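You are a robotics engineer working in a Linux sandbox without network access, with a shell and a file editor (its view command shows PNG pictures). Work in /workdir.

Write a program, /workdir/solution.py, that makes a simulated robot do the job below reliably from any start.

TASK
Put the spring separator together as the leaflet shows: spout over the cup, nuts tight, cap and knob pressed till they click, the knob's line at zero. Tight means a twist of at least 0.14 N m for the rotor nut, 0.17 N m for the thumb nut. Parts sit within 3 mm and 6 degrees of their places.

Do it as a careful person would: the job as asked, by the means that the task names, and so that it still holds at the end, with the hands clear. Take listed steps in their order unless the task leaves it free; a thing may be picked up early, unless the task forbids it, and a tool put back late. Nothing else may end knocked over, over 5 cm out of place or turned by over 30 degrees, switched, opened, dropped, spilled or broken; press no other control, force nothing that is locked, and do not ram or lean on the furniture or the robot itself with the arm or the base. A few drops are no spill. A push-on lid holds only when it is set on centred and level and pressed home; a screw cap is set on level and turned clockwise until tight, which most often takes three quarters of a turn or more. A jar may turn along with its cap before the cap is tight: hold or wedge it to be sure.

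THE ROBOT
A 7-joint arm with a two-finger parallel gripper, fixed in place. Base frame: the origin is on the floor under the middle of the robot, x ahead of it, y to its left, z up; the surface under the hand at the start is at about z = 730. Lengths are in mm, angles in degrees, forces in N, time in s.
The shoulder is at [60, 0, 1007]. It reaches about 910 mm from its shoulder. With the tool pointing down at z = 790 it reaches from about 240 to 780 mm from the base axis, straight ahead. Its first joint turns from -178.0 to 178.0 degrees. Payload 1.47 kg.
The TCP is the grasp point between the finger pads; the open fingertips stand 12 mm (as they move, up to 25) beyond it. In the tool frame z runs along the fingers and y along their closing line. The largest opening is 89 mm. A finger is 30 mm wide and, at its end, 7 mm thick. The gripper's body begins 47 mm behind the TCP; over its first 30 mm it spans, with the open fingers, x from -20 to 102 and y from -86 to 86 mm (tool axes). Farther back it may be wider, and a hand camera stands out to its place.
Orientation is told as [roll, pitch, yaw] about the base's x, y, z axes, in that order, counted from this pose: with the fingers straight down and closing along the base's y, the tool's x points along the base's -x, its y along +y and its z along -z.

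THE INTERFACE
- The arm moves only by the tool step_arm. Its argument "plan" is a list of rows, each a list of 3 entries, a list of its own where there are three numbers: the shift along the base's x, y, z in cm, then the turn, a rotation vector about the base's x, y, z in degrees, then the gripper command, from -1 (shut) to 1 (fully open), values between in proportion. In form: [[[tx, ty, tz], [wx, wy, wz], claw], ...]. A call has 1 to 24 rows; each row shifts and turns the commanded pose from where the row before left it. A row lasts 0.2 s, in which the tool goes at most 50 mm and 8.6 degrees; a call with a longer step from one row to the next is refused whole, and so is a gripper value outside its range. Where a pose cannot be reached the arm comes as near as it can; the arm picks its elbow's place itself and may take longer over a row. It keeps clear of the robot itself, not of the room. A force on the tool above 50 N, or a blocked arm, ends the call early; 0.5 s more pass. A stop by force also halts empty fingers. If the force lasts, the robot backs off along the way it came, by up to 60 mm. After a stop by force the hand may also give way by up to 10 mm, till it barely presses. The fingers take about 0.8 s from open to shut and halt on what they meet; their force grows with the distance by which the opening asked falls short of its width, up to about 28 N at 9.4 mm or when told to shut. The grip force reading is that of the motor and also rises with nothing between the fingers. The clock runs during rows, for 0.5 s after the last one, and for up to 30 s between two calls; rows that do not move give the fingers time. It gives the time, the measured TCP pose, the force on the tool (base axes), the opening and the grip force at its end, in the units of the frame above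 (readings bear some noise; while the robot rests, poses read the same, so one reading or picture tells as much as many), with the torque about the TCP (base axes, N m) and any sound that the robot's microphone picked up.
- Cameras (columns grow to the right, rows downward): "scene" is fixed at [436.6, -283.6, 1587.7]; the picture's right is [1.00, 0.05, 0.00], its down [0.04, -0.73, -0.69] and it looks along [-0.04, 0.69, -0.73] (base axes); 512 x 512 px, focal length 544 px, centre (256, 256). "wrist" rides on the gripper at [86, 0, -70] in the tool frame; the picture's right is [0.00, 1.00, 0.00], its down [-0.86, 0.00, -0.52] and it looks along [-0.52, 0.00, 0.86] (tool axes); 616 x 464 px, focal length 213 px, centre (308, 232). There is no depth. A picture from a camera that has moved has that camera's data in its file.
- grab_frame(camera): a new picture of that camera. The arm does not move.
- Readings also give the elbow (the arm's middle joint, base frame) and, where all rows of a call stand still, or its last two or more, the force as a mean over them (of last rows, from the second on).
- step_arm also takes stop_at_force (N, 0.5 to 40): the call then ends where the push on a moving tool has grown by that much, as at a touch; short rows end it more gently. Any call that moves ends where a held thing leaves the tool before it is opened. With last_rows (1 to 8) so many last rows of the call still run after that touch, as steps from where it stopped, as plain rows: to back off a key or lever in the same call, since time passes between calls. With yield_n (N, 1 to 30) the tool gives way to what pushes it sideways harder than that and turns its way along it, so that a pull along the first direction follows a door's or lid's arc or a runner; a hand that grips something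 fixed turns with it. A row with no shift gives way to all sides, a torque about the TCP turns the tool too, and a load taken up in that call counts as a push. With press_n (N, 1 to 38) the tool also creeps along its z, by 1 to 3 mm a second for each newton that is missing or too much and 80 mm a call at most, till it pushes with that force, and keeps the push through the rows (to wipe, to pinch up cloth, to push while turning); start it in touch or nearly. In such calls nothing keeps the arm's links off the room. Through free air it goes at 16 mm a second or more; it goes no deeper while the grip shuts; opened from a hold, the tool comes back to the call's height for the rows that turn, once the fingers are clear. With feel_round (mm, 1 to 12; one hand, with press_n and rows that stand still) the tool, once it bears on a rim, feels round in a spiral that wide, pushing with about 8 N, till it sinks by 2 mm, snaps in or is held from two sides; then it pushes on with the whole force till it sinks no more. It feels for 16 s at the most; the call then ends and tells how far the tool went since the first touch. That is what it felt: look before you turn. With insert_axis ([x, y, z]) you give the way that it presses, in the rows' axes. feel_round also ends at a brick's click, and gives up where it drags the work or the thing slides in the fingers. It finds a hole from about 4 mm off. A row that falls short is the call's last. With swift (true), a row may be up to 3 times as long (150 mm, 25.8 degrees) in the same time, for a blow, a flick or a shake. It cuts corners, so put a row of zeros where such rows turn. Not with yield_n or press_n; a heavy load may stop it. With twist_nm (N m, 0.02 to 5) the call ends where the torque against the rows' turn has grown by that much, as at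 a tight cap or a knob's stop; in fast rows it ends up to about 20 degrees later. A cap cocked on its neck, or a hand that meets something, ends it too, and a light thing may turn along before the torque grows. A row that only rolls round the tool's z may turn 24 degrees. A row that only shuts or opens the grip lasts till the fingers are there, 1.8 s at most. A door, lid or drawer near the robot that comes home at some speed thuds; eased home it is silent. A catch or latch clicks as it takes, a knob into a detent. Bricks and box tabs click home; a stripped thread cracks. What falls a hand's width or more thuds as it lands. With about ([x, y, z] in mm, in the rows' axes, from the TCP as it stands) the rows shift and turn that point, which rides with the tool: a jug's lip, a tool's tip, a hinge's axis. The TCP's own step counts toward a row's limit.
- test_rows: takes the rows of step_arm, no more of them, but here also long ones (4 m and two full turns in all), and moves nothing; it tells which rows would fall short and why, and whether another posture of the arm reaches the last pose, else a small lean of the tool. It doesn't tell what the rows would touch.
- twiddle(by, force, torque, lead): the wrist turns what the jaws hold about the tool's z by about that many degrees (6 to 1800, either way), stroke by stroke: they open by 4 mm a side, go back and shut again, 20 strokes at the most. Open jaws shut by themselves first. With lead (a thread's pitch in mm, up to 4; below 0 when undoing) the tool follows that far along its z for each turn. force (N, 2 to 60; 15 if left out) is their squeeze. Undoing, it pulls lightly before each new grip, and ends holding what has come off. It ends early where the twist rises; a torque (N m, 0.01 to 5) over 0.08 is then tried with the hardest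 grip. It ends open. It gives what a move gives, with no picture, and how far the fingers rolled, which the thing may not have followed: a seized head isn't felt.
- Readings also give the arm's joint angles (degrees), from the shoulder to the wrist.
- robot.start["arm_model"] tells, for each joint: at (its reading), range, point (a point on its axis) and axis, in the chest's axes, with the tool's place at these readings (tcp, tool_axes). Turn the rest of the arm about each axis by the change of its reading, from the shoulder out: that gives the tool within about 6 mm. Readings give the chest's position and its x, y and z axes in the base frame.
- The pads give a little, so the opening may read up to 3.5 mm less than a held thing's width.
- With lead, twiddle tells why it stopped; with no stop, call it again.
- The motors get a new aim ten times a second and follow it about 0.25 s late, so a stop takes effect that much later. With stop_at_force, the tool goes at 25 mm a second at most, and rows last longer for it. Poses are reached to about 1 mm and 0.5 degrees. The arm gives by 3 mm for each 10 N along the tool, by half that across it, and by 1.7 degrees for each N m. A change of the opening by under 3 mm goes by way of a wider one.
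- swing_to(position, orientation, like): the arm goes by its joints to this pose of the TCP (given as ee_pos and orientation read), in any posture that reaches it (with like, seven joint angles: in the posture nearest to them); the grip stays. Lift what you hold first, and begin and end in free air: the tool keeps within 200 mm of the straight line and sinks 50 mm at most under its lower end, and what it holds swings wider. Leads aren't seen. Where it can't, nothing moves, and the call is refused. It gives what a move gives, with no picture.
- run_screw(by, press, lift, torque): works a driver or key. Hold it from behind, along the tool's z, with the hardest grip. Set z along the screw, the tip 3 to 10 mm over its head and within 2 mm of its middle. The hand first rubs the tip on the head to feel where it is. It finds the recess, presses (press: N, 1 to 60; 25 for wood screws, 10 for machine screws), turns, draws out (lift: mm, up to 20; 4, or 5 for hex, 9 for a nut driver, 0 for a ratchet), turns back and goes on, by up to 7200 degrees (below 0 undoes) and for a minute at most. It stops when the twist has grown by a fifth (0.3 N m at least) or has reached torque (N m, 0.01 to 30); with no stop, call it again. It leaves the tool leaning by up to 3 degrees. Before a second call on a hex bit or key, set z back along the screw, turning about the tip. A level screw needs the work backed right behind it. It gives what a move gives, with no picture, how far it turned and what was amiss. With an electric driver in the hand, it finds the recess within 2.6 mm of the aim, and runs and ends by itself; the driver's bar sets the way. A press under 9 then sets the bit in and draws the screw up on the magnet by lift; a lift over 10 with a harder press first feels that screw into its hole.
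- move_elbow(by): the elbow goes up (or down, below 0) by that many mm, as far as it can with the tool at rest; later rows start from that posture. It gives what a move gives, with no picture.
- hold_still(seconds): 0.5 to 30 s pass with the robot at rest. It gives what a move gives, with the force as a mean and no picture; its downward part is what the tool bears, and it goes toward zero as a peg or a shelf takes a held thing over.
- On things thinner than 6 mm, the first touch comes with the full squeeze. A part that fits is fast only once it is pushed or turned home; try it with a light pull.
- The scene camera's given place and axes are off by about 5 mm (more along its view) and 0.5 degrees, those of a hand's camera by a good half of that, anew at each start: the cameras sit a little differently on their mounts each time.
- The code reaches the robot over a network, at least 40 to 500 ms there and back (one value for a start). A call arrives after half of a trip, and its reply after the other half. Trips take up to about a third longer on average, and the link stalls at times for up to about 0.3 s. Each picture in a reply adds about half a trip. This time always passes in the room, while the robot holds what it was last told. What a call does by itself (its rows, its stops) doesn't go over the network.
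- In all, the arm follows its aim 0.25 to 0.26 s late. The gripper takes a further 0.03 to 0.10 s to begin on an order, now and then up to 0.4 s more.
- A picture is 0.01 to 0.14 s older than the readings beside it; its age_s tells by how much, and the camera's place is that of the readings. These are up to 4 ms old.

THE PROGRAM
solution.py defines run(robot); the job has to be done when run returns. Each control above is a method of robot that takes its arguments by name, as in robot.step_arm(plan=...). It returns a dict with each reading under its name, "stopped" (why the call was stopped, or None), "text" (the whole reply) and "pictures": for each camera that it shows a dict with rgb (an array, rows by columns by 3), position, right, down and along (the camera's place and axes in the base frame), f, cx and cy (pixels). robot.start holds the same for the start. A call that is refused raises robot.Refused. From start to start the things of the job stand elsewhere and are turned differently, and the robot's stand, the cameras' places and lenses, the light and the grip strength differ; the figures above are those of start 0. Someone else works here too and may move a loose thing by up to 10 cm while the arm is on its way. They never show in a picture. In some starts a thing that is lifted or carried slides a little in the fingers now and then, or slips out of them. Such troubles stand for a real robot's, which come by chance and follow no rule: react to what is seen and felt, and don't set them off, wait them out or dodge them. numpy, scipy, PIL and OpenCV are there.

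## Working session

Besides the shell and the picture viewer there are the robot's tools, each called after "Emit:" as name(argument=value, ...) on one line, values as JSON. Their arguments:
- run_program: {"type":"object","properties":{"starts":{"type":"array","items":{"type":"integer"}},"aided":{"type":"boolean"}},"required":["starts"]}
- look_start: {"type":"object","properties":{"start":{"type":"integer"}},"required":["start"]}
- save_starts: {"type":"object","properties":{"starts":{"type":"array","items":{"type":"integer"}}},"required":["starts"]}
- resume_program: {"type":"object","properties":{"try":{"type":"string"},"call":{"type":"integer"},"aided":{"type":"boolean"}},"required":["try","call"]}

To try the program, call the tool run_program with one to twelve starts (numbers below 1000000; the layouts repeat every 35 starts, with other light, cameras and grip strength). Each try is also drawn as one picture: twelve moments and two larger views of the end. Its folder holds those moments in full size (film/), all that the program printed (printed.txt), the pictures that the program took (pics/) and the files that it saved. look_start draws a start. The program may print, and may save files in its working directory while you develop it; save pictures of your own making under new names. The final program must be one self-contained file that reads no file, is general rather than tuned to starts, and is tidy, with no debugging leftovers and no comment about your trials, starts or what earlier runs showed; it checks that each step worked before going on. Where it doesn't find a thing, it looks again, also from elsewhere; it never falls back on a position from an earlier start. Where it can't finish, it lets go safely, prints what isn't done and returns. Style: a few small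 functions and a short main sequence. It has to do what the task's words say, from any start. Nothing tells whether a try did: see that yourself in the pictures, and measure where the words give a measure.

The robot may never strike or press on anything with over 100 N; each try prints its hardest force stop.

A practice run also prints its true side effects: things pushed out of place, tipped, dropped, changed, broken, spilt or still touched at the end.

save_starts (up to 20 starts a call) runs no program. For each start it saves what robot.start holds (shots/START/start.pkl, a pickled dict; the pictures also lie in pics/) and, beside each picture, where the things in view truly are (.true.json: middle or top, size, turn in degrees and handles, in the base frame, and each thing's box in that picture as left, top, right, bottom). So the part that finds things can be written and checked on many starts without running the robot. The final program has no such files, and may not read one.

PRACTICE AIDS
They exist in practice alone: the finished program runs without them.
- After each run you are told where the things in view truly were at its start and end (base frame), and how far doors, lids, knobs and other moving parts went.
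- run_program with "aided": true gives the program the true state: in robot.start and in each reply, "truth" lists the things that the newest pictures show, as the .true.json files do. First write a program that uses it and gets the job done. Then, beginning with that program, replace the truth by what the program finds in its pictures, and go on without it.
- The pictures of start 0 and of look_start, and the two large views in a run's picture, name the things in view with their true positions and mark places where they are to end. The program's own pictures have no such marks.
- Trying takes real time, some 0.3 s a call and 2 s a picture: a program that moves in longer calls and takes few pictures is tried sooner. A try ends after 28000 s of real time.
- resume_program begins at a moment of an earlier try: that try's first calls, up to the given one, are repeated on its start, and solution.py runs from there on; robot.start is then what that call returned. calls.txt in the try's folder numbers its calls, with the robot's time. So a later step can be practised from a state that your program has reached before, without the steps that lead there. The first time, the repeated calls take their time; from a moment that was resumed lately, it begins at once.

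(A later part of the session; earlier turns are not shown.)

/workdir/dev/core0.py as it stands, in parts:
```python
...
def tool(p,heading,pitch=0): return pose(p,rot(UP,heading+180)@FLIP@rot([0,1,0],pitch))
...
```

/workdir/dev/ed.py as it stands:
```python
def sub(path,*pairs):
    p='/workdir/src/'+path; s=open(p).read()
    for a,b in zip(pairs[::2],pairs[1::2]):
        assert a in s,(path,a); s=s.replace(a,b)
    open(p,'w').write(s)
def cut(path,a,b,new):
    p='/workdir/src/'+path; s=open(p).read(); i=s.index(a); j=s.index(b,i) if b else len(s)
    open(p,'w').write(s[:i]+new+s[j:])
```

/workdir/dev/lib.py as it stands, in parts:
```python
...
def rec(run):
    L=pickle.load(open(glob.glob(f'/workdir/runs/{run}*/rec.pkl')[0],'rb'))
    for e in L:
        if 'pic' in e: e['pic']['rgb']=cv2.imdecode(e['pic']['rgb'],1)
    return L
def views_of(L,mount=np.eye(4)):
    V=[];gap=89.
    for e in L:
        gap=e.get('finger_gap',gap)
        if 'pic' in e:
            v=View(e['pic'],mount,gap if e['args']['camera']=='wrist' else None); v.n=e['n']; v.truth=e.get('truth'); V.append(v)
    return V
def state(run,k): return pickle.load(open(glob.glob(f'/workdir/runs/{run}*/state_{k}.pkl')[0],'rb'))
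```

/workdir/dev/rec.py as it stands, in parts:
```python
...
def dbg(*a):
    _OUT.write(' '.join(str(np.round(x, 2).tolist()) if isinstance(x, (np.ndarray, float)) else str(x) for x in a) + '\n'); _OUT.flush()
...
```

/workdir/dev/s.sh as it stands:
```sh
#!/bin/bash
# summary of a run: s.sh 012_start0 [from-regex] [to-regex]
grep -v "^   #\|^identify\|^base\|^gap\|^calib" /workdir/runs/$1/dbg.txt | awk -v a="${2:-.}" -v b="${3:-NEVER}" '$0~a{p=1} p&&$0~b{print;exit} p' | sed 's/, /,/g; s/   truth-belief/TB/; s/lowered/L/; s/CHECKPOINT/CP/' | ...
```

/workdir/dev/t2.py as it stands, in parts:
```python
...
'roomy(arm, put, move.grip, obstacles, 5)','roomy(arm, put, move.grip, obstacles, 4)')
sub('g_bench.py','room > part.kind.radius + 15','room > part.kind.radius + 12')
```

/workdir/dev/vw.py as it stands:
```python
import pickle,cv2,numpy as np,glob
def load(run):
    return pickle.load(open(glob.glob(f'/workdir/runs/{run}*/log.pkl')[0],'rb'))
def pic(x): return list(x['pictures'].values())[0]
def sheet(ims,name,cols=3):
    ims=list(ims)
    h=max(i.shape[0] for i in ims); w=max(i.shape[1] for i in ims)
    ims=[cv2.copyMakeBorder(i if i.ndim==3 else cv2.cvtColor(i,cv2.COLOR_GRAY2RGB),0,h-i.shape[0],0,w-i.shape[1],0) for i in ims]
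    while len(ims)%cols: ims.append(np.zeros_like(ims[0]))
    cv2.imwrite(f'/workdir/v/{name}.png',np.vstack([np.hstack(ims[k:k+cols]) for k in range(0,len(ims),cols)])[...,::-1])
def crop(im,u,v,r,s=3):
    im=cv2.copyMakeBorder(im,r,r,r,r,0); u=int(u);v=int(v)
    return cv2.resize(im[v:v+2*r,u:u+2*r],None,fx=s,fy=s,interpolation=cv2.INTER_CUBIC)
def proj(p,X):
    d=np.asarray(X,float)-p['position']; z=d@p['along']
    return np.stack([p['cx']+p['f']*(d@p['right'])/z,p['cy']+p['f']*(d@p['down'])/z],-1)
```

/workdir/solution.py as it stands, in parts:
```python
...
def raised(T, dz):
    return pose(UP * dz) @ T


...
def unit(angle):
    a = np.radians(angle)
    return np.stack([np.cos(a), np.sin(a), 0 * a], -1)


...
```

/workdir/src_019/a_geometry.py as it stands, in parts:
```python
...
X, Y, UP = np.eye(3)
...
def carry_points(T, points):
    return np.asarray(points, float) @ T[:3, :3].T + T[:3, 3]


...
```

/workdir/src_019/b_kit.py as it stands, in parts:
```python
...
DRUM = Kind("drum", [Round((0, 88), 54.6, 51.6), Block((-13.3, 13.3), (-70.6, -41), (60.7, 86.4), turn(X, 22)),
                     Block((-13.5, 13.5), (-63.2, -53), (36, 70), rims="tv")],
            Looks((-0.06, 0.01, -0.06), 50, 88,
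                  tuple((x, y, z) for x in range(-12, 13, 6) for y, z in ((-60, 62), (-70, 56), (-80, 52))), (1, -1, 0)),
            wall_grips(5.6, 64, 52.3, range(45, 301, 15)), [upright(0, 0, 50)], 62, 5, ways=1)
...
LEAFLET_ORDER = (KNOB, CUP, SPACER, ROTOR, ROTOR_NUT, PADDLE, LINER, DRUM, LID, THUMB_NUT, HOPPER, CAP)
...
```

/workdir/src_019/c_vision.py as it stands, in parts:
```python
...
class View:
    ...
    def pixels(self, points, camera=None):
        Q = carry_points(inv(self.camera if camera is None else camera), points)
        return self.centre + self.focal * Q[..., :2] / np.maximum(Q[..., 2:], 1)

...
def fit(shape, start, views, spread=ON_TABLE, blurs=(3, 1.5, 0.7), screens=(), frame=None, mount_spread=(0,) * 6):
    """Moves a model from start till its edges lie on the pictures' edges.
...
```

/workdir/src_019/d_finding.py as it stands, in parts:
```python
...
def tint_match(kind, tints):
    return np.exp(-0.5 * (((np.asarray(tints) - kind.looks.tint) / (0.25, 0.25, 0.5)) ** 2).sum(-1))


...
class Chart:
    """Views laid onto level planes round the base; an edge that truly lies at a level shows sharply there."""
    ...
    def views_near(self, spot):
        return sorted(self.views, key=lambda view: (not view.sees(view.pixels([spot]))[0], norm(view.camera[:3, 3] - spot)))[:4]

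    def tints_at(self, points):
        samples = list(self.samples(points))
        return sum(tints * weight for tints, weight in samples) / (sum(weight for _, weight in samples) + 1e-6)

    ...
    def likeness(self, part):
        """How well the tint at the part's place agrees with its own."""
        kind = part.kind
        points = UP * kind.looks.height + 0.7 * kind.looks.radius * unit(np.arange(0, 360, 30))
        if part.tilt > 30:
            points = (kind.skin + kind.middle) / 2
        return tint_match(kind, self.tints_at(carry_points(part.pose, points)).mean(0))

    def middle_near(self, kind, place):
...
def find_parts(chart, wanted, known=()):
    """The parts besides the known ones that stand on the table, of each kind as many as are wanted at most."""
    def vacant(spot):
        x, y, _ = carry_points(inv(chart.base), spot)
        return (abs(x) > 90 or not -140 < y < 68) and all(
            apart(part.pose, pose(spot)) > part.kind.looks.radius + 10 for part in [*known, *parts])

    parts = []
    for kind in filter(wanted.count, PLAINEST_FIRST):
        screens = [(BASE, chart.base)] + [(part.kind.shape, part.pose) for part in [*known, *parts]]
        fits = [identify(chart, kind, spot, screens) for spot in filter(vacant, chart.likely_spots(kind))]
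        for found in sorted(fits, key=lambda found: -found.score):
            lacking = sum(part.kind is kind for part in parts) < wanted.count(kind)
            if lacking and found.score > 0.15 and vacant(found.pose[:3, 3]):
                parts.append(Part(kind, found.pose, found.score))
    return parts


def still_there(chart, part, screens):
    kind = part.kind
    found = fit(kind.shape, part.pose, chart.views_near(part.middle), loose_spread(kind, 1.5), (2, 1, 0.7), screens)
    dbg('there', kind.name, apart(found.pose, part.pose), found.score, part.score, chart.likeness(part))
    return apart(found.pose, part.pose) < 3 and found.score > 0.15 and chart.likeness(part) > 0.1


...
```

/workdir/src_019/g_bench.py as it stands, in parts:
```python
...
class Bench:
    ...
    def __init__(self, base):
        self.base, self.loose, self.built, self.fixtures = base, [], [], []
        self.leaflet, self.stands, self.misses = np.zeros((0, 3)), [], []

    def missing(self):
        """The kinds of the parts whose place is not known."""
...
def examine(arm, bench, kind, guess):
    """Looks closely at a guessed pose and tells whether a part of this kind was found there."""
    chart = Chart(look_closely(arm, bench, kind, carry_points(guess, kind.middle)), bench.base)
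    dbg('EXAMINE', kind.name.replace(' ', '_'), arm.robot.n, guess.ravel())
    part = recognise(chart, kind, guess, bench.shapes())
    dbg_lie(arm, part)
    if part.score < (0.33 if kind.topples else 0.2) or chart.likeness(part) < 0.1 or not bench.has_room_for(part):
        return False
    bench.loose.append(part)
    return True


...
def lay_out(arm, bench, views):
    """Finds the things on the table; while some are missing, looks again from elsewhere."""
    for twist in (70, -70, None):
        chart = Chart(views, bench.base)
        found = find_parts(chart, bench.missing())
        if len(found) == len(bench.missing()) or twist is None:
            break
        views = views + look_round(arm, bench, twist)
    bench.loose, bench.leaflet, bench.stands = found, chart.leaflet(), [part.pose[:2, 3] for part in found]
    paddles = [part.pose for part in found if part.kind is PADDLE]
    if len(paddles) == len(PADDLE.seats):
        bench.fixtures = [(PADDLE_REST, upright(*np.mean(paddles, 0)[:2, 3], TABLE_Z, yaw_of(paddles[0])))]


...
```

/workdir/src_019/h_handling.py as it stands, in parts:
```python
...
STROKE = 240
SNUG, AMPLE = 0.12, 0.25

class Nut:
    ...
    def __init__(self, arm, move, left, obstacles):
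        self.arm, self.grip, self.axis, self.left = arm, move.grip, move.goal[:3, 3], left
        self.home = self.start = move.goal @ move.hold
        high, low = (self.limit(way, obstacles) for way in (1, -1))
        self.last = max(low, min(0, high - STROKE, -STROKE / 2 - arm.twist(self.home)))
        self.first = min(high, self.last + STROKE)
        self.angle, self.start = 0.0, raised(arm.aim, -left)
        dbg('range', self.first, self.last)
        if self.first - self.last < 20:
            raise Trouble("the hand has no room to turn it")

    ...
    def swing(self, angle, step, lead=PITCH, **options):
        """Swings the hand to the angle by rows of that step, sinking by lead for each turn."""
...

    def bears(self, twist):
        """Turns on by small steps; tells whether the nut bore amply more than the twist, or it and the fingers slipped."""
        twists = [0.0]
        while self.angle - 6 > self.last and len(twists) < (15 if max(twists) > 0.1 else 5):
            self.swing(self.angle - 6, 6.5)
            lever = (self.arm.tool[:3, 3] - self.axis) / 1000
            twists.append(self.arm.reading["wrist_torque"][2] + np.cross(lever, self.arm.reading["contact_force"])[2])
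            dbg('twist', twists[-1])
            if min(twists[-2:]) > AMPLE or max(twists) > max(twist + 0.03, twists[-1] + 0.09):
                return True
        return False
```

View /workdir/runs/019_start55/film.png

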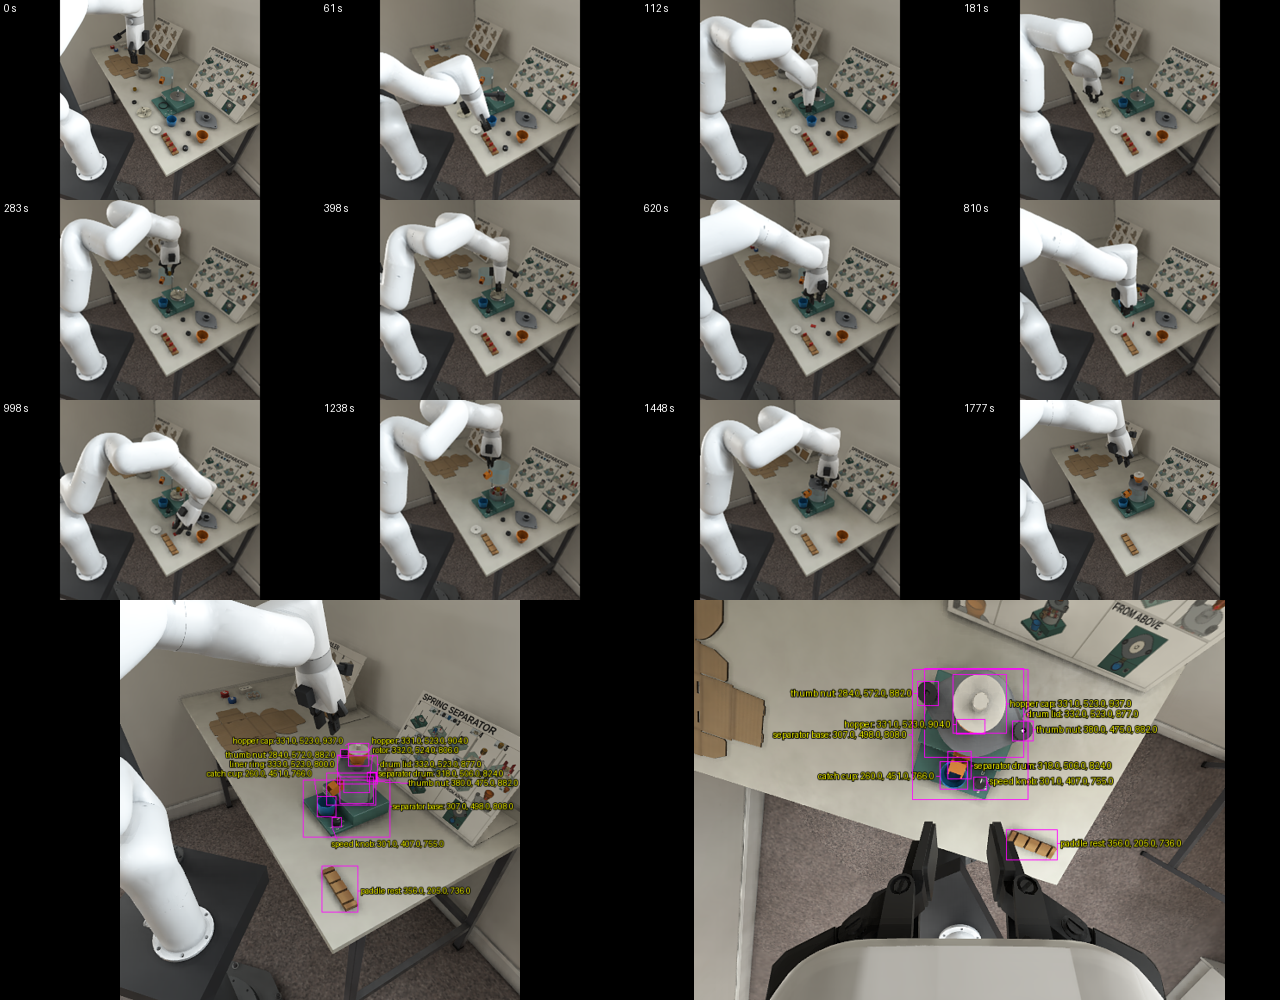

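```bash
cd /workdir; for s in 45 50 53 55; do echo == $s; grep "^SEATED paddle\|^SEATED thumb" runs/019_start$s/dbg.txt | sed 's/, /,/g; s/SEATED //' | tr '\n' '|'; echo; done; echo; dev/s.sh 019_start50 | grep -n "L .*L .*L " | cut -c1-1200; for s in 45 49 51 54 52 57; do echo; echo == $s; grep "^twist\|^PLAN tighten\|^left" runs/019_start$s/dbg.txt | awk '$1=="PLAN"{printf "\n%s: ",$3} $1=="twist"{printf "%s ",$2} $1=="left"{printf "[%s] ",$2}'; grep -o "g2[0-9.]*/[0-9.]*" runs/019_start$s/dbg.txt | tail -1; done
```

```text
== 45
paddle [0.0,0.0,-0.0] 0.0 0.0 0.0 0.64 0|paddle [-0.23,-0.28,-0.31] 0.0 0.0 0.65 0.64 87|paddle [0.05,0.02,0.27] 0.0 0.0 0.56 0.62 45|paddle [-0.15,-0.61,6.27] 0.0 0.0 0.53 0.62 9|paddle [0.22,-0.12,0.12] 0.0 0.0 0.62 0.62 89|paddle [0.12,-0.16,0.16] 0.0 0.0 0.74 0.61 29|thumb nut [0.47,0.04,0.75] 0.0 0.07 0.63 0.75 79|thumb nut [0.33,0.11,-0.52] -0.0 0.35 0.66 0.74 79|thumb nut [0.46,-0.15,0.78] -0.0 0.14 0.6 0.75 80|thumb nut [0.2,0.02,0.74] -0.0 0.27 0.69 0.74 80|thumb nut [0.34,-0.34,0.73] -0.0 0.25 0.62 0.75 80|
== 50
paddle [-0.01,-0.0,9.17] -0.0 0.0 0.74 0.41 1|paddle [-0.39,0.43,0.43] -0.0 0.0 0.37 0.41 88|paddle [-0.39,0.27,0.08] 0.0 0.0 0.45 0.37 45|paddle [0.0,-0.0,0.0] -0.0 0.0 0.0 0.36 0|paddle [-0.64,-0.45,-0.01] -0.0 0.0 0.38 0.36 90|paddle [0.03,1.29,0.43] 0.0 0.0 0.46 0.32 30|thumb nut [-0.42,0.4,-1.49] 0.0 0.8 0.53 0.52 80|thumb nut [0.18,0.14,-1.04] -0.0 0.28 0.42 0.5 79|thumb nut [-0.48,-0.4,-0.63] 0.0 0.83 0.41 0.52 79|thumb nut [-0.83,0.31,-2.07] -0.0 0.86 0.58 0.5 80|thumb nut [-0.1,0.16,-0.76] 0.0 0.64 0.37 0.52 79|
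== 53
paddle [-0.0,0.0,-0.0] 0.0 0.0 0.0 0.57 0|paddle [-0.32,0.29,-0.28] 0.0 0.0 0.63 0.57 89|paddle [0.11,0.14,0.87] -0.0 0.0 0.5 0.55 44|paddle [-0.05,0.0,9.75] -0.0 0.0 0.77 0.69 4|paddle [0.44,0.05,0.37] -0.0 0.0 0.6 0.69 90|paddle [0.11,0.63,0.34] -0.0 0.0 0.64 0.66 28|thumb nut [0.01,0.0,-0.49] 0.0 0.5 0.62 0.72 79|thumb nut [-0.21,-0.11,-0.15] 0.0 0.28 0.61 0.66 79|thumb nut [0.21,0.39,0.13] 0.0 0.43 0.56 0.72 80|thumb nut [-0.43,0.12,-0.79] 0.0 0.32 0.68 0.66 79|thumb nut [0.18,0.16,-0.11] 0.0 0.41 0.59 0.72 80|
== 55
paddle [-0.0,0.0,0.0] -0.0 0.0 0.0 0.39 0|paddle [-0.43,0.01,-0.95] -0.0 0.0 0.38 0.39 83|paddle [0.16,-0.16,-0.39] -0.0 0.0 0.47 0.38 46|paddle [0.0,0.0,0.0] -0.0 0.0 0.0 0.42 0|paddle [-0.51,-0.05,-0.87] -0.0 0.0 0.41 0.42 90|paddle [-0.14,-0.23,0.81] -0.0 0.0 0.42 0.44 33|thumb nut [-0.54,0.03,-2.4] 0.0 0.36 0.62 0.53 80|thumb nut [-1.07,-0.42,-0.28] 0.0 0.77 0.49 0.5 80|thumb nut [-0.51,0.47,-0.14] -0.0 0.7 0.47 0.53 79|thumb nut [-1.55,0.26,-2.94] -0.0 0.65 0.6 0.5 80|thumb nut [-0.34,0.5,-1.33] -0.01 1.18 0.5 0.5 240|thumb nut [-0.27,1.11,-0.0] -0.0 0.8 0.5 0.53 80|

28:PLAN lid 0.0 0.0 -105.0 7.0 -22.24 | see lid [-0.29,0.03] 0.26 0.43 0.42 258 | see lid [-0.37,-0.57] -0.14 0.38 0.42 238 | turned -0.25 0.37 | slide [-0.14,0.2] 0.34 200 | turned 0.36 0.35 | slide [0.03,0.02] 0.35 201 | turned -0.01 0.35 | L 15.85 [0.6,-0.23] | L 16.65 [0.27,-0.08] | L 18.05 [-1.34,0.72] | L 12.85 [1.37,-0.37] | L -0.15 [1.84,-0.55] | 
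40:PLAN hopper 0.0 0.0 30.0 6.72 -7.34 | see hopper [-0.24,0.16] 0.0 0.44 0.44 126 | see hopper [0.02,-0.03] 0.0 0.48 0.44 149 | slide [0.17,-0.14] 0.47 131 | slide [0.02,0.02] 0.47 131 | L 12.6 [0.0,0.19] | L 12.6 [-0.07,0.4] | L 13.1 [-1.76,0.41] | L -0.5 [1.63,-0.49] | 
42:PLAN cap 0.0 0.0 30.0 4.14 -7.39 | see cap [0.31,0.01] 0.0 0.53 0.45 99 | see cap [0.35,0.23] 0.0 0.34 0.45 84 | slide [1.12,-0.01] 0.33 53 | refit [1.14,-0.04,-1.29] [0.08,-2.31,0.0] 0.5 53 | slide [0.02,0.03] 0.46 53 | L 5.44 [0.17,0.25] | L 5.54 [0.94,-0.81] | L 5.04 [-0.91,0.18] | L 5.04 [1.35,0.18] | L 5.24 [-1.04,0.61] | L 5.34 [-0.06,-2.08] | L 4.84 [0.5,0.89] | L 4.94 [0.21,-0.38] | L 4.94 [-2.68,0.83] | L 4.84 [-0.29,-1.3] | L 4.94 [1.56,1.66] | L 0.54 [2.23,-0.76] | 

== 45
[1.0] 
rotor: [-0.02] 0.25 0.26 0.34 [1.0] [1.0] 
thumb: [-0.12] 0.18 0.2 0.11 -0.02 0.25 0.28 0.28 
thumb: [0.13] 0.1 0.05 0.12 0.07 0.11 0.14 0.13 0.2 0.1 
thumb: [-0.01] 0.23 0.35 0.27 g27.6/0.1

== 49
[1.0] 
rotor: [0.03] 0.19 0.15 0.06 [1.0] [1.0] 
thumb: [-0.12] 0.14 0.17 0.21 0.25 0.33 0.29 
thumb: [0.2] 0.15 0.06 0.03 0.05 0.13 0.11 0.1 0.06 0.05 0.12 0.07 0.14 0.17 0.02 [-0.03] 0.22 0.22 0.3 0.1 
thumb: [-0.0] 0.3 0.26 g27.7/0.1

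== 51
[1.0] 
rotor: [0.0] 0.2 0.18 0.2 0.19 0.12 0.06 [1.0] [1.0] 
thumb: [-0.1] 0.08 0.07 0.14 0.12 0.14 0.19 0.15 0.1 0.04 0.11 0.25 0.23 0.12 
thumb: [0.13] 0.09 0.05 0.04 0.12 0.11 0.06 0.12 0.06 0.13 0.21 0.19 0.22 0.21 0.21 [-0.18] 0.16 0.11 -0.03 0.27 0.21 0.2 0.14 
thumb: [-0.01] 0.25 0.16 g27.5/0.0

== 54
[1.0] 
rotor: [0.01] 0.18 0.1 0.04 [1.0] [1.0] 
thumb: [-0.12] 0.09 0.2 0.12 0.15 0.19 0.25 0.32 
thumb: [0.13] 0.03 0.08 0.1 0.12 0.09 0.13 0.14 0.14 0.15 0.2 0.05 
thumb: [-0.0] 0.12 0.36 0.32 g27.7/0.1

== 52
[1.0] 
rotor: [0.0] 0.06 0.22 0.16 0.21 0.17 0.09 [1.0] [1.0] 
thumb: [-0.09] 0.16 0.17 0.21 0.26 0.23 0.17 0.12 
thumb: [0.18] 0.07 0.1 0.13 0.09 0.11 0.08 0.07 0.11 0.15 0.08 0.07 0.17 0.15 0.22 [-0.08] 0.24 0.3 0.33 
thumb: [-0.0] 0.22 0.09 g27.6/0.1

== 57
[1.0] 
rotor: [-0.01] 0.04 0.0 0.19 0.24 0.16 0.11 [1.0] [1.0] 
thumb: [-0.12] 0.14 0.16 0.11 0.04 0.13 0.18 0.23 0.2 0.14 0.14 -0.03 
thumb: [0.14] 0.09 0.02 0.08 0.09 [0.03] 0.05 0.16 0.04 0.14 0.24 0.29 0.24 0.2 0.13 
thumb: [-0.0] -0.03 0.2 0.22 0.08 g28.3/0.0
```

```bash
cd /workdir; cat > dev/tr.sh <<'E'
#!/bin/bash
# recovery summary of a run: tr.sh 019_start55
grep -v "^   #\|^identify\|^base\|^gap\|^calib\|^slide\|^turned\|^twist\|^left\|^range\|^refit" /workdir/runs/$1/dbg.txt | awk '$1=="TROUBLE"{p=1} $1=="CHECKPOINT"{if(p)print; p=0} p' | awk '$1=="there"{ if ($(NF-2)<0.2||$NF<0.2||$(NF-3)>2) print; next} $1=="EXAMINE"{print $1,$2,$3,$7,$11,$15; next} {print}' | sed 's/, /,/g; s/the arm was stopped on its way (stopped in row [0-9]*: the held thing left.*/SLIP/; s/RECOGNISED/REC/; s/EXAMINE/EX/; s/lowered/L/' | awk '{ if ($1=="TROUBLE") printf "\n"; printf "%s | ", $0 } END {print ""}'
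E
chmod +x dev/tr.sh; for s in 45 47 49 53 54 55 57; do echo -n == $s; dev/tr.sh 019_start$s; done; for s in runs/019_*; do grep -A0 -B1 "^gap" $s/dbg.txt | grep -o "g2[3-5][0-9.]*/[0-9.]*" | head -1; done | tr '\n' ' '; grep -c swing_to runs/019_*/dbg.txt | tr '\n' ' '
```

```text
== 45
TROUBLE SLIP | EX spacer 114 261.05,504.29,730.0, | REC spacer [261.2,504.59,735.0] 0.0 0.0 0.63 0.25 | PLAN spacer 4.0 0.0 60.0 -8.64 42.79 | see spacer [-0.19,0.13] -0.0 0.71 0.63 105 | see spacer [0.31,0.16] -0.0 0.63 0.63 101 | L 9.13 [-0.15,-0.56] | L 8.53 [0.4,0.15] | L 8.83 [-0.27,-0.46] | L 0.33 [0.63,0.78] | SEATED spacer [-0.01,-0.1,-0.37] -0.0 0.55 0.72 0.63 77 | CHECKPOINT 3 call 142 t 309.6 | 
== 47
TROUBLE SLIP | EX liner 326 561.56,477.88,730.0, | REC liner [561.46,478.3,750.0] 0.0 0.0 0.54 0.99 | PLAN liner 0.0 -49 45.0 -2.37 25.21 | see liner [-0.05,-0.06] -0.0 0.62 0.54 298 | see liner [-0.01,0.61] -0.0 0.59 0.54 253 | L -0.2 [0.32,-0.18] | SEATED liner [0.31,0.75,0.7] 0.0 0.37 0.67 0.54 179 | CHECKPOINT 11 call 350 t 668.4 | 
== 49
TROUBLE it is not where it was | EX spacer 104 79.42,414.4,730.0, | REC spacer [79.6,414.76,735.0] 0.0 0.0 0.64 0.6 | PLAN spacer 0.0 0.0 90.0 2.19 27.54 | see spacer [-0.25,0.09] 0.0 0.71 0.64 104 | see spacer [-0.0,0.0] 0.0 0.67 0.64 101 | L 0.03 [0.28,0.12] | SEATED spacer [0.03,0.06,0.08] 0.0 0.7 0.65 0.64 75 | CHECKPOINT 3 call 127 t 281.0 | 
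== 53
TROUBLE SLIP | EX paddle 258 487.65,292.07,735.0, | REC paddle [487.95,291.66,743.9] 0.0 0.0 0.69 0.78 | PLAN paddle 0.0 0.0 -0.0 50.18 -2.47 | see paddle [0.03,0.29] 1.31 0.62 0.55 50 | see paddle [-0.14,0.14] -2.63 0.69 0.55 44 | L -0.5 [0.39,-0.41] | SEATED paddle [0.11,0.14,0.87] -0.0 0.0 0.5 0.55 44 | CHECKPOINT 8 call 281 t 592.1 | 
TROUBLE SLIP | EX paddle 327 411.07,187.31,735.0, | REC paddle [416.48,181.51,731.89] 90.13 -0.65 0.72 0.94 | PLAN turn paddle 90.13 0.13 32.0 58.0 -86.68 127.75 17.42 [450.03,199.99,730.01] | EX paddle 355 450.03,199.99,730.01, | REC paddle [451.28,200.03,743.9] 0.0 0.0 0.66 0.8 | PLAN paddle 0.0 0.0 -0.0 20.14 84.59 | see paddle [0.39,-0.11] 0.19 0.73 0.69 70 | see paddle [-0.57,0.13] 0.19 0.8 0.69 57 | L -0.48 [0.21,0.34] | SEATED paddle [-0.05,0.0,9.75] -0.0 0.0 0.77 0.69 4 | SEATED paddle [0.44,0.05,0.37] -0.0 0.0 0.6 0.69 90 | CHECKPOINT 9 call 383 t 819.2 | 
== 54
TROUBLE SLIP | EX spacer 118 273.19,316.64,730.0, | REC spacer [273.23,316.74,735.0] 0.0 0.0 0.62 0.48 | PLAN spacer 0.0 0.0 105.0 48.51 -37.68 | see spacer [0.01,0.06] -0.0 0.67 0.62 104 | see spacer [-0.32,0.52] -0.0 0.65 0.62 101 | L 0.37 [0.53,-0.08] | SEATED spacer [0.1,0.16,0.4] 0.0 0.51 0.72 0.62 76 | CHECKPOINT 3 call 141 t 321.4 | 
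TROUBLE SLIP | EX paddle 280 553.02,211.16,735.0, | REC paddle [553.04,211.29,743.9] 0.0 0.0 0.7 0.71 | PLAN paddle 0.0 0.0 -0.0 40.96 -79.66 | see paddle [0.14,-0.13] 0.97 0.71 0.61 51 | see paddle [0.49,-0.23] -0.42 0.7 0.61 49 | L -0.25 [1.12,-0.04] | SEATED paddle [0.0,0.0,-0.0] 0.0 0.0 0.0 0.61 0 | SEATED paddle [-0.12,-0.01,-0.31] 0.0 0.0 0.63 0.61 90 | CHECKPOINT 7 call 309 t 689.2 | 
== 55
TROUBLE SLIP | there drum 0.3 0.17 0.16 1.0 | EX paddle 256 365.4,316.83,720.1, | REC paddle [364.17,318.08,731.23] 88.53 -1.35 0.53 0.95 | PLAN turn paddle 88.53 88.53 0.0 0.0 85.27 -50.0 17.34 [336.11,325.42,732.23] | EX paddle 285 336.11,325.42,732.23, | REC paddle [350.25,323.78,731.52] 89.26 -0.72 0.53 0.95 | PLAN turn paddle 89.26 0.0 32.0 57.26 128.9 -52.81 17.26 [350.0,325.0,730.0] | EX paddle 316 350.0,325.0,730.0, | REC paddle [348.77,323.95,743.9] 0.0 0.0 0.42 0.87 | PLAN paddle 0.0 0.0 -0.0 11.66 -16.66 | see paddle [-0.04,-0.18] -1.39 0.43 0.38 50 | see paddle [0.56,-0.05] -0.07 0.53 0.38 49 | L 6.53 [0.49,0.4] | L 7.53 [0.06,-0.59] | L 8.73 [-1.07,-0.17] | L -0.37 [1.12,0.33] | SEATED paddle [0.16,-0.16,-0.39] -0.0 0.0 0.47 0.38 46 | CHECKPOINT 8 call 343 t 804.8 | 
TROUBLE SLIP | there drum 0.3 0.18 0.16 1.0 | EX paddle 386 316.22,229.1,735.0, | REC paddle [323.25,228.12,743.28] 88.86 11.01 0.48 0.97 | PLAN turn paddle 88.86 88.86 0.0 0.0 5.55 0.0 17.22 [364.53,265.86,731.99] | EX paddle 414 364.53,265.86,731.99, | REC paddle [374.95,276.25,731.37] 88.59 -0.92 0.58 0.97 | PLAN turn paddle 88.59 0.0 32.0 56.59 0.35 0.0 17.2 [375.0,275.0,730.0] | EX paddle 444 375.0,275.0,730.0, | REC paddle [372.4,273.47,743.9] 0.0 0.0 0.44 0.83 | PLAN paddle 0.0 0.0 -0.0 39.77 69.73 | see paddle [0.18,-0.1] 1.08 0.51 0.42 64 | see paddle [-0.62,0.03] 1.16 0.49 0.42 68 | L 0.24 [-0.3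,-0.3] | SEATED paddle [0.0,0.0,0.0] -0.0 0.0 0.0 0.42 0 | SEATED paddle [-0.51,-0.05,-0.87] -0.0 0.0 0.41 0.42 90 | CHECKPOINT 9 call 471 t 1120.5 | 
== 57
TROUBLE SLIP | EX lid 368 520.15,527.17,730.0, | REC lid [520.58,527.19,744.59] 0.08 6.01 0.64 0.96 | PLAN lid 0.0 0.0 -60.0 -55.22 9.61 | see lid [-0.11,0.1] -0.09 0.67 0.64 258 | see lid [0.24,-0.09] 0.2 0.48 0.64 215 | L -0.36 [0.43,0.26] | SEATED lid [0.09,0.05,-0.23] 0.07 0.33 0.6 0.64 219 | CHECKPOINT 13 call 390 t 799.5 | 
g24.3/27.5 g23.9/27.8 g24.2/20.5 g24.4/28.0 g24.8/27.9 g24.2/23.8 g24.4/26.9 g24.3/28.1 g24.2/24.5 g24.1/28.0 g24.4/20.4 g24.6/21.7 runs/019_start45/dbg.txt:0 runs/019_start47/dbg.txt:1 runs/019_start48/dbg.txt:0 runs/019_start49/dbg.txt:0 runs/019_start50/dbg.txt:0 runs/019_start51/dbg.txt:0 runs/019_start52/dbg.txt:0 runs/019_start53/dbg.txt:1 runs/019_start54/dbg.txt:0 runs/019_start55/dbg.txt:2 runs/019_start56/dbg.txt:0 runs/019_start57/dbg.txt:0 
```

```bash
cd /workdir; cat > dev/st.py <<'E'
import sys,re,glob,json,numpy as np,collections
S=collections.defaultdict(list); R=collections.defaultdict(list)
for d in sorted(glob.glob('/workdir/runs/01[4-9]_start*')+glob.glob('/workdir/runs/02*_start*')):
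    try: L=open(d+'/dbg.txt').read(400000).split('\n')
    except: continue
    for l in L:
        m=re.match(r'see (.*) (\[.*\]) (\S+) (\S+) (\S+) (\S+)',l)
        if m: S[m[1]].append((float(m[5]),d[-11:])); R[m[1]].append((round(float(m[4])/max(float(m[5]),.01),2),float(m[4])))
for k in S: print(k,'survey',sorted(set(s for s,_ in S[k]))[:6],'ratio',sorted(R[k])[:7])
E
dev/py st.py; grep -h "^identify drum" runs/019_start55/dbg.txt runs/019_start50/dbg.txt; grep -h "drum" runs/019_start55/dbg.txt | grep "^see\|SEATED"; grep -h "^identify drum" runs/01[4-9]*/dbg.txt | awk '{print $NF}' | sort -n | tr '\n' ' '
```

```text
knob survey [0.19, 0.49, 0.5, 0.52, 0.53, 0.55] ratio [(0.9, 0.64), (0.9, 0.65), (0.9, 0.65), (0.91, 0.63), (0.91, 0.68), (0.92, 0.57), (0.92, 0.65)]
cup survey [0.33, 0.35, 0.38, 0.39, 0.41, 0.42] ratio [(0.07, 0.04), (0.9, 0.53), (0.91, 0.39), (0.94, 0.33), (0.94, 0.46), (0.94, 0.64), (0.94, 0.65)]
spacer survey [0.47, 0.49, 0.5, 0.52, 0.54, 0.55] ratio [(0.03, 0.02), (0.06, 0.04), (0.84, 0.64), (0.85, 0.61), (0.86, 0.63), (0.86, 0.65), (0.88, 0.67)]
rotor survey [0.45, 0.47, 0.51, 0.52, 0.53, 0.56] ratio [(0.88, 0.61), (0.88, 0.64), (0.88, 0.67), (0.88, 0.69), (0.89, 0.64), (0.89, 0.65), (0.9, 0.62)]
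rotor nut survey [0.33, 0.42, 0.43, 0.44, 0.45, 0.46] ratio [(0.0, 0.0), (0.05, 0.03), (0.77, 0.34), (0.84, 0.46), (0.84, 0.46), (0.85, 0.39), (0.85, 0.57)]
paddle survey [0.27, 0.32, 0.33, 0.34, 0.35, 0.36] ratio [(0.47, 0.18), (0.64, 0.21), (0.89, 0.31), (0.91, 0.52), (0.92, 0.54), (0.92, 0.59), (0.94, 0.45)]
liner survey [0.28, 0.29, 0.34, 0.36, 0.37, 0.38] ratio [(0.84, 0.46), (0.85, 0.53), (0.92, 0.49), (0.92, 0.49), (0.92, 0.58), (0.93, 0.55), (0.94, 0.34)]
drum survey [0.16, 0.17, 0.18, 0.2, 0.21, 0.23] ratio [(0.63, 0.19), (0.67, 0.24), (0.7, 0.19), (0.73, 0.22), (0.73, 0.24), (0.77, 0.3), (0.77, 0.3)]
lid survey [0.37, 0.38, 0.4, 0.42, 0.44, 0.45] ratio [(0.75, 0.4), (0.75, 0.48), (0.76, 0.5), (0.76, 0.51), (0.78, 0.35), (0.83, 0.53), (0.84, 0.49)]
thumb nut survey [0.5, 0.51, 0.52, 0.53, 0.54, 0.55] ratio [(0.01, 0.01), (0.02, 0.01), (0.67, 0.41), (0.68, 0.49), (0.69, 0.5), (0.7, 0.43), (0.7, 0.45)]
hopper survey [0.39, 0.41, 0.44, 0.47, 0.5, 0.52] ratio [(0.11, 0.07), (0.25, 0.14), (0.8, 0.59), (0.83, 0.34), (0.83, 0.64), (0.85, 0.33), (0.85, 0.61)]
cap survey [0.35, 0.36, 0.38, 0.45, 0.46, 0.47] ratio [(0.08, 0.05), (0.76, 0.34), (0.8, 0.36), (0.81, 0.44), (0.81, 0.48), (0.83, 0.4), (0.83, 0.48)]
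identify drum [-238.75, 60.12, 0.0] 0.16
identify drum [-254.76, 107.87, 0.0] 0.2
identify drum [283.45, 22.2, 0.0] 0.09
see drum [-0.19, -0.2] 0.26 0.19 0.16 408
see drum [0.13, 0.21] 0.4 0.16 0.16 334
SEATED drum [0.7, -0.67, 0.89] -0.23 0.33 0.43 0.16 281
0.06 0.06 0.06 0.07 0.07 0.07 0.07 0.07 0.07 0.07 0.07 0.07 0.07 0.07 0.08 0.08 0.08 0.08 0.08 0.09 0.09 0.09 0.09 0.09 0.09 0.1 0.1 0.11 0.12 0.13 0.13 0.16 0.16 0.17 0.17 0.18 0.18 0.2 0.2 0.21 0.21 0.21 0.22 0.22 0.23 0.23 0.23 0.23 0.23 0.23 0.23 0.23 0.23 0.23 0.23 0.23 0.23 0.23 0.23 0.23 0.23 0.23 0.23 0.24 0.24 0.24 0.24 0.24 0.25 0.25 0.25 0.26 0.27 0.27 0.27 0.27 0.28 0.28 0.28 0.28 0.3 0.3 0.31 0.31 0.32 0.32 0.33 0.33 0.33 0.33 0.34 0.34 0.34 0.34 0.34 0.34 0.35 0.35 0.35 0.35 0.36 0.37 0.37 0.37 0.38 0.38 0.38 0.38 0.38 0.38 0.39 0.39 0.39 0.4 0.4 0.4 0.4 0.4 0.4 0.4 0.4 0.4 0.4 0.4 0.4 0.41 0.41 0.41 0.41 0.41 0.42 0.43 0.43 0.45 0.46 0.46 0.46 0.47 0.5 0.54 
```

```bash
cd /workdir; for f in runs/01[4-9]*/dbg.txt; do head -400 $f | grep "^identify drum" | sed 's/identify drum //; s/, 0.0//; s/, /,/' | tr '\n' ' ' | awk -v f=$f '{lo=1; for(i=2;i<=NF;i+=2) if($i<lo) lo=$i; if (lo>0.095&&lo<0.19) print substr(f,6,11),$0}'; done; grep -h "^identify knob" runs/01[4-9]*/dbg.txt | awk '{print $NF}' | sort -n | head -12 | tr '\n' ' '; grep -l "^see knob.* 0.19 " runs/*/dbg.txt;  cat > dev/v1.py <<'E'
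from lib import *
L=rec('019_start55'); s=state('019_start55',0); V=views_of(L,s['mount'])
T=[T for k,T,d in s['loose'] if LEAFLET_ORDER[k] is DRUM][0]
ch=Chart([v for v in V if v.n<=s['n']],s['base']); ims=[]
for v in ch.views_near(T[:3,3]):
    u=v.pixels([carry_points(T,UP*44)])[0]; print(fit(DRUM.shape,T,[v],(1,1,0,0,0,1),(1,.7)).score)
    ims.append(crop(v.image.astype(np.uint8),*np.clip(u,0,(615,463)),70,2))
sheet(ims,'a',4)
E
dev/py v1.py
```

```text
014_start6/ [-193.85,54.27] 0.17 
015_start15 [-254.46,108.26] 0.17 
017_start25 [-358.19,28.37] 0.36 [283.89,21.0] 0.12 
017_start31 [-232.51,40.1] 0.34 [284.73,37.44] 0.13 [-232.22,40.18] 0.34 
019_start45 [-193.29,23.26] 0.39 [288.9,44.14] 0.18 
019_start52 [-265.72,32.85] 0.18 
019_start54 [-176.44,93.51] 0.43 [-91.24,196.27] 0.16 
019_start55 [-238.75,60.12] 0.16 
019_start57 [-232.64,57.0] 0.4 [27.38,204.79] 0.13 
0.19 0.49 0.5 0.5 0.52 0.53 0.55 0.56 0.56 0.56 0.56 0.57 runs/014_start3/dbg.txt
runs/015_start21/dbg.txt
0.1688362575912825
0.1658407859919985
0.17198893566700615
0.18573743297720915
```

View /workdir/v/a.png

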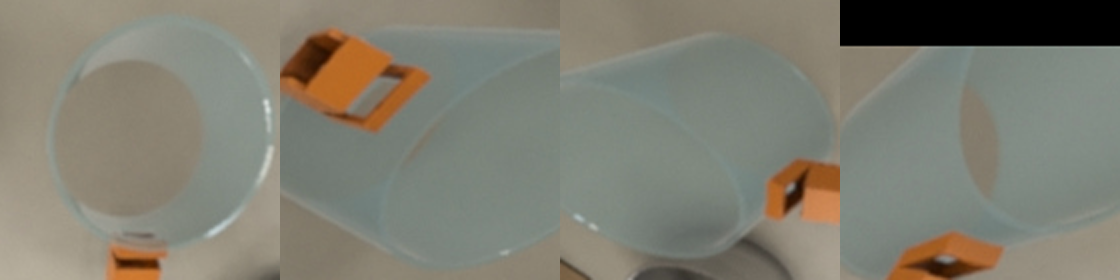

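```bash
cd /workdir; cat > dev/p1.py <<'E'
from ed import *
sub('d_finding.py',
'''        points = UP * kind.looks.height + 0.7 * kind.looks.radius * unit(np.arange(0, 360, 30))
        if part.tilt > 30:
            points = (kind.skin + kind.middle) / 2
        return tint_match(kind, self.tints_at(carry_points(part.pose, points)).mean(0))
''','''        rings = [UP * kind.looks.height + k * kind.looks.radius * unit(np.arange(0, 360, 30)) for k in (0.7, 1)]
        if part.tilt > 30:
            rings = [kind.middle + k * (kind.skin - kind.middle) for k in (0.5, 0.8)]
        return max(tint_match(kind, self.tints_at(carry_points(part.pose, ring)).mean(0)) for ring in rings)
''',
'found.score > 0.15 and vacant','found.score > (0.09 if kind is DRUM else 0.15) and vacant',
'found.score > 0.15 and chart.likeness(part) > 0.1','found.score > 0.4 * part.score and chart.likeness(part) > 0.1')
sub('g_bench.py',
'''self.stands, self.misses = np.zeros((0, 3)), [], []
''','''self.stands, self.misses = np.zeros((0, 3)), [], []
        self.usual_scores = {kind: 0.25 if kind is DRUM else 0.5 for kind in LEAFLET_ORDER}
''',
'part.score < (0.33 if kind.topples else 0.2) or','part.score < 0.6 * bench.usual_scores[kind] or',
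'''    paddles = [part.pose''','''    bench.usual_scores.update({part.kind: part.score for part in found})
    paddles = [part.pose''')
cut('h_handling.py','    def bears(self, twist):',None,'''    def bears(self, twist):
        """Turns on by small steps till the nut has borne more than the twist: amply, or time and again as the pads slip."""
        fresh = []
        while self.angle - 6 > self.last and len(fresh) < (24 if max(fresh, default=0) > 0.1 else 4):
            self.swing(self.angle - 6, 6.5)
            lever = (self.arm.tool[:3, 3] - self.axis) / 1000
            fresh.append(self.arm.reading["wrist_torque"][2] + np.cross(lever, self.arm.reading["contact_force"])[2])
            self.twists.append(fresh[-1])
            dbg('twist', fresh[-1])
            margin = TWIST_NOISE if len(self.twists) < 48 else 0
            if min(self.twists[-2:]) > AMPLE or sum(felt > twist + margin for felt in self.twists) > 3:
                return True
        return False
''')
sub('h_handling.py','SNUG, AMPLE = 0.12, 0.25','SNUG, AMPLE, TWIST_NOISE = 0.12, 0.25, 0.035',
'''        self.angle, self.start = 0.0, raised(arm.aim, -left)
''','''        self.angle, self.start, self.twists = 0.0, raised(arm.aim, -left), [0.0]
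''')
E
dev/py p1.py
cat > dev/build.sh <<'E'
#!/bin/bash
cd /workdir
if [ -z "$1" ]; then cat src/*.py | grep -v "^ *dbg[a-z_]*(" > solution.py; else cat src/*.py dev/rec.py dev/common.py dev/$1.py > solution.py; fi
python3 -c "import ast;ast.parse(open('/workdir/solution.py').read())"; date
E
dev/build.sh; grep -c dbg solution.py; awk 'length>120' solution.py | wc -l; awk 'length>130' solution.py | wc -l; wc solution.py; dev/build.sh full
```

```text
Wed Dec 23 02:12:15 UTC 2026
0
16
2
 1627  9613 75172 solution.py
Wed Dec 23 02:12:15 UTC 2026
```

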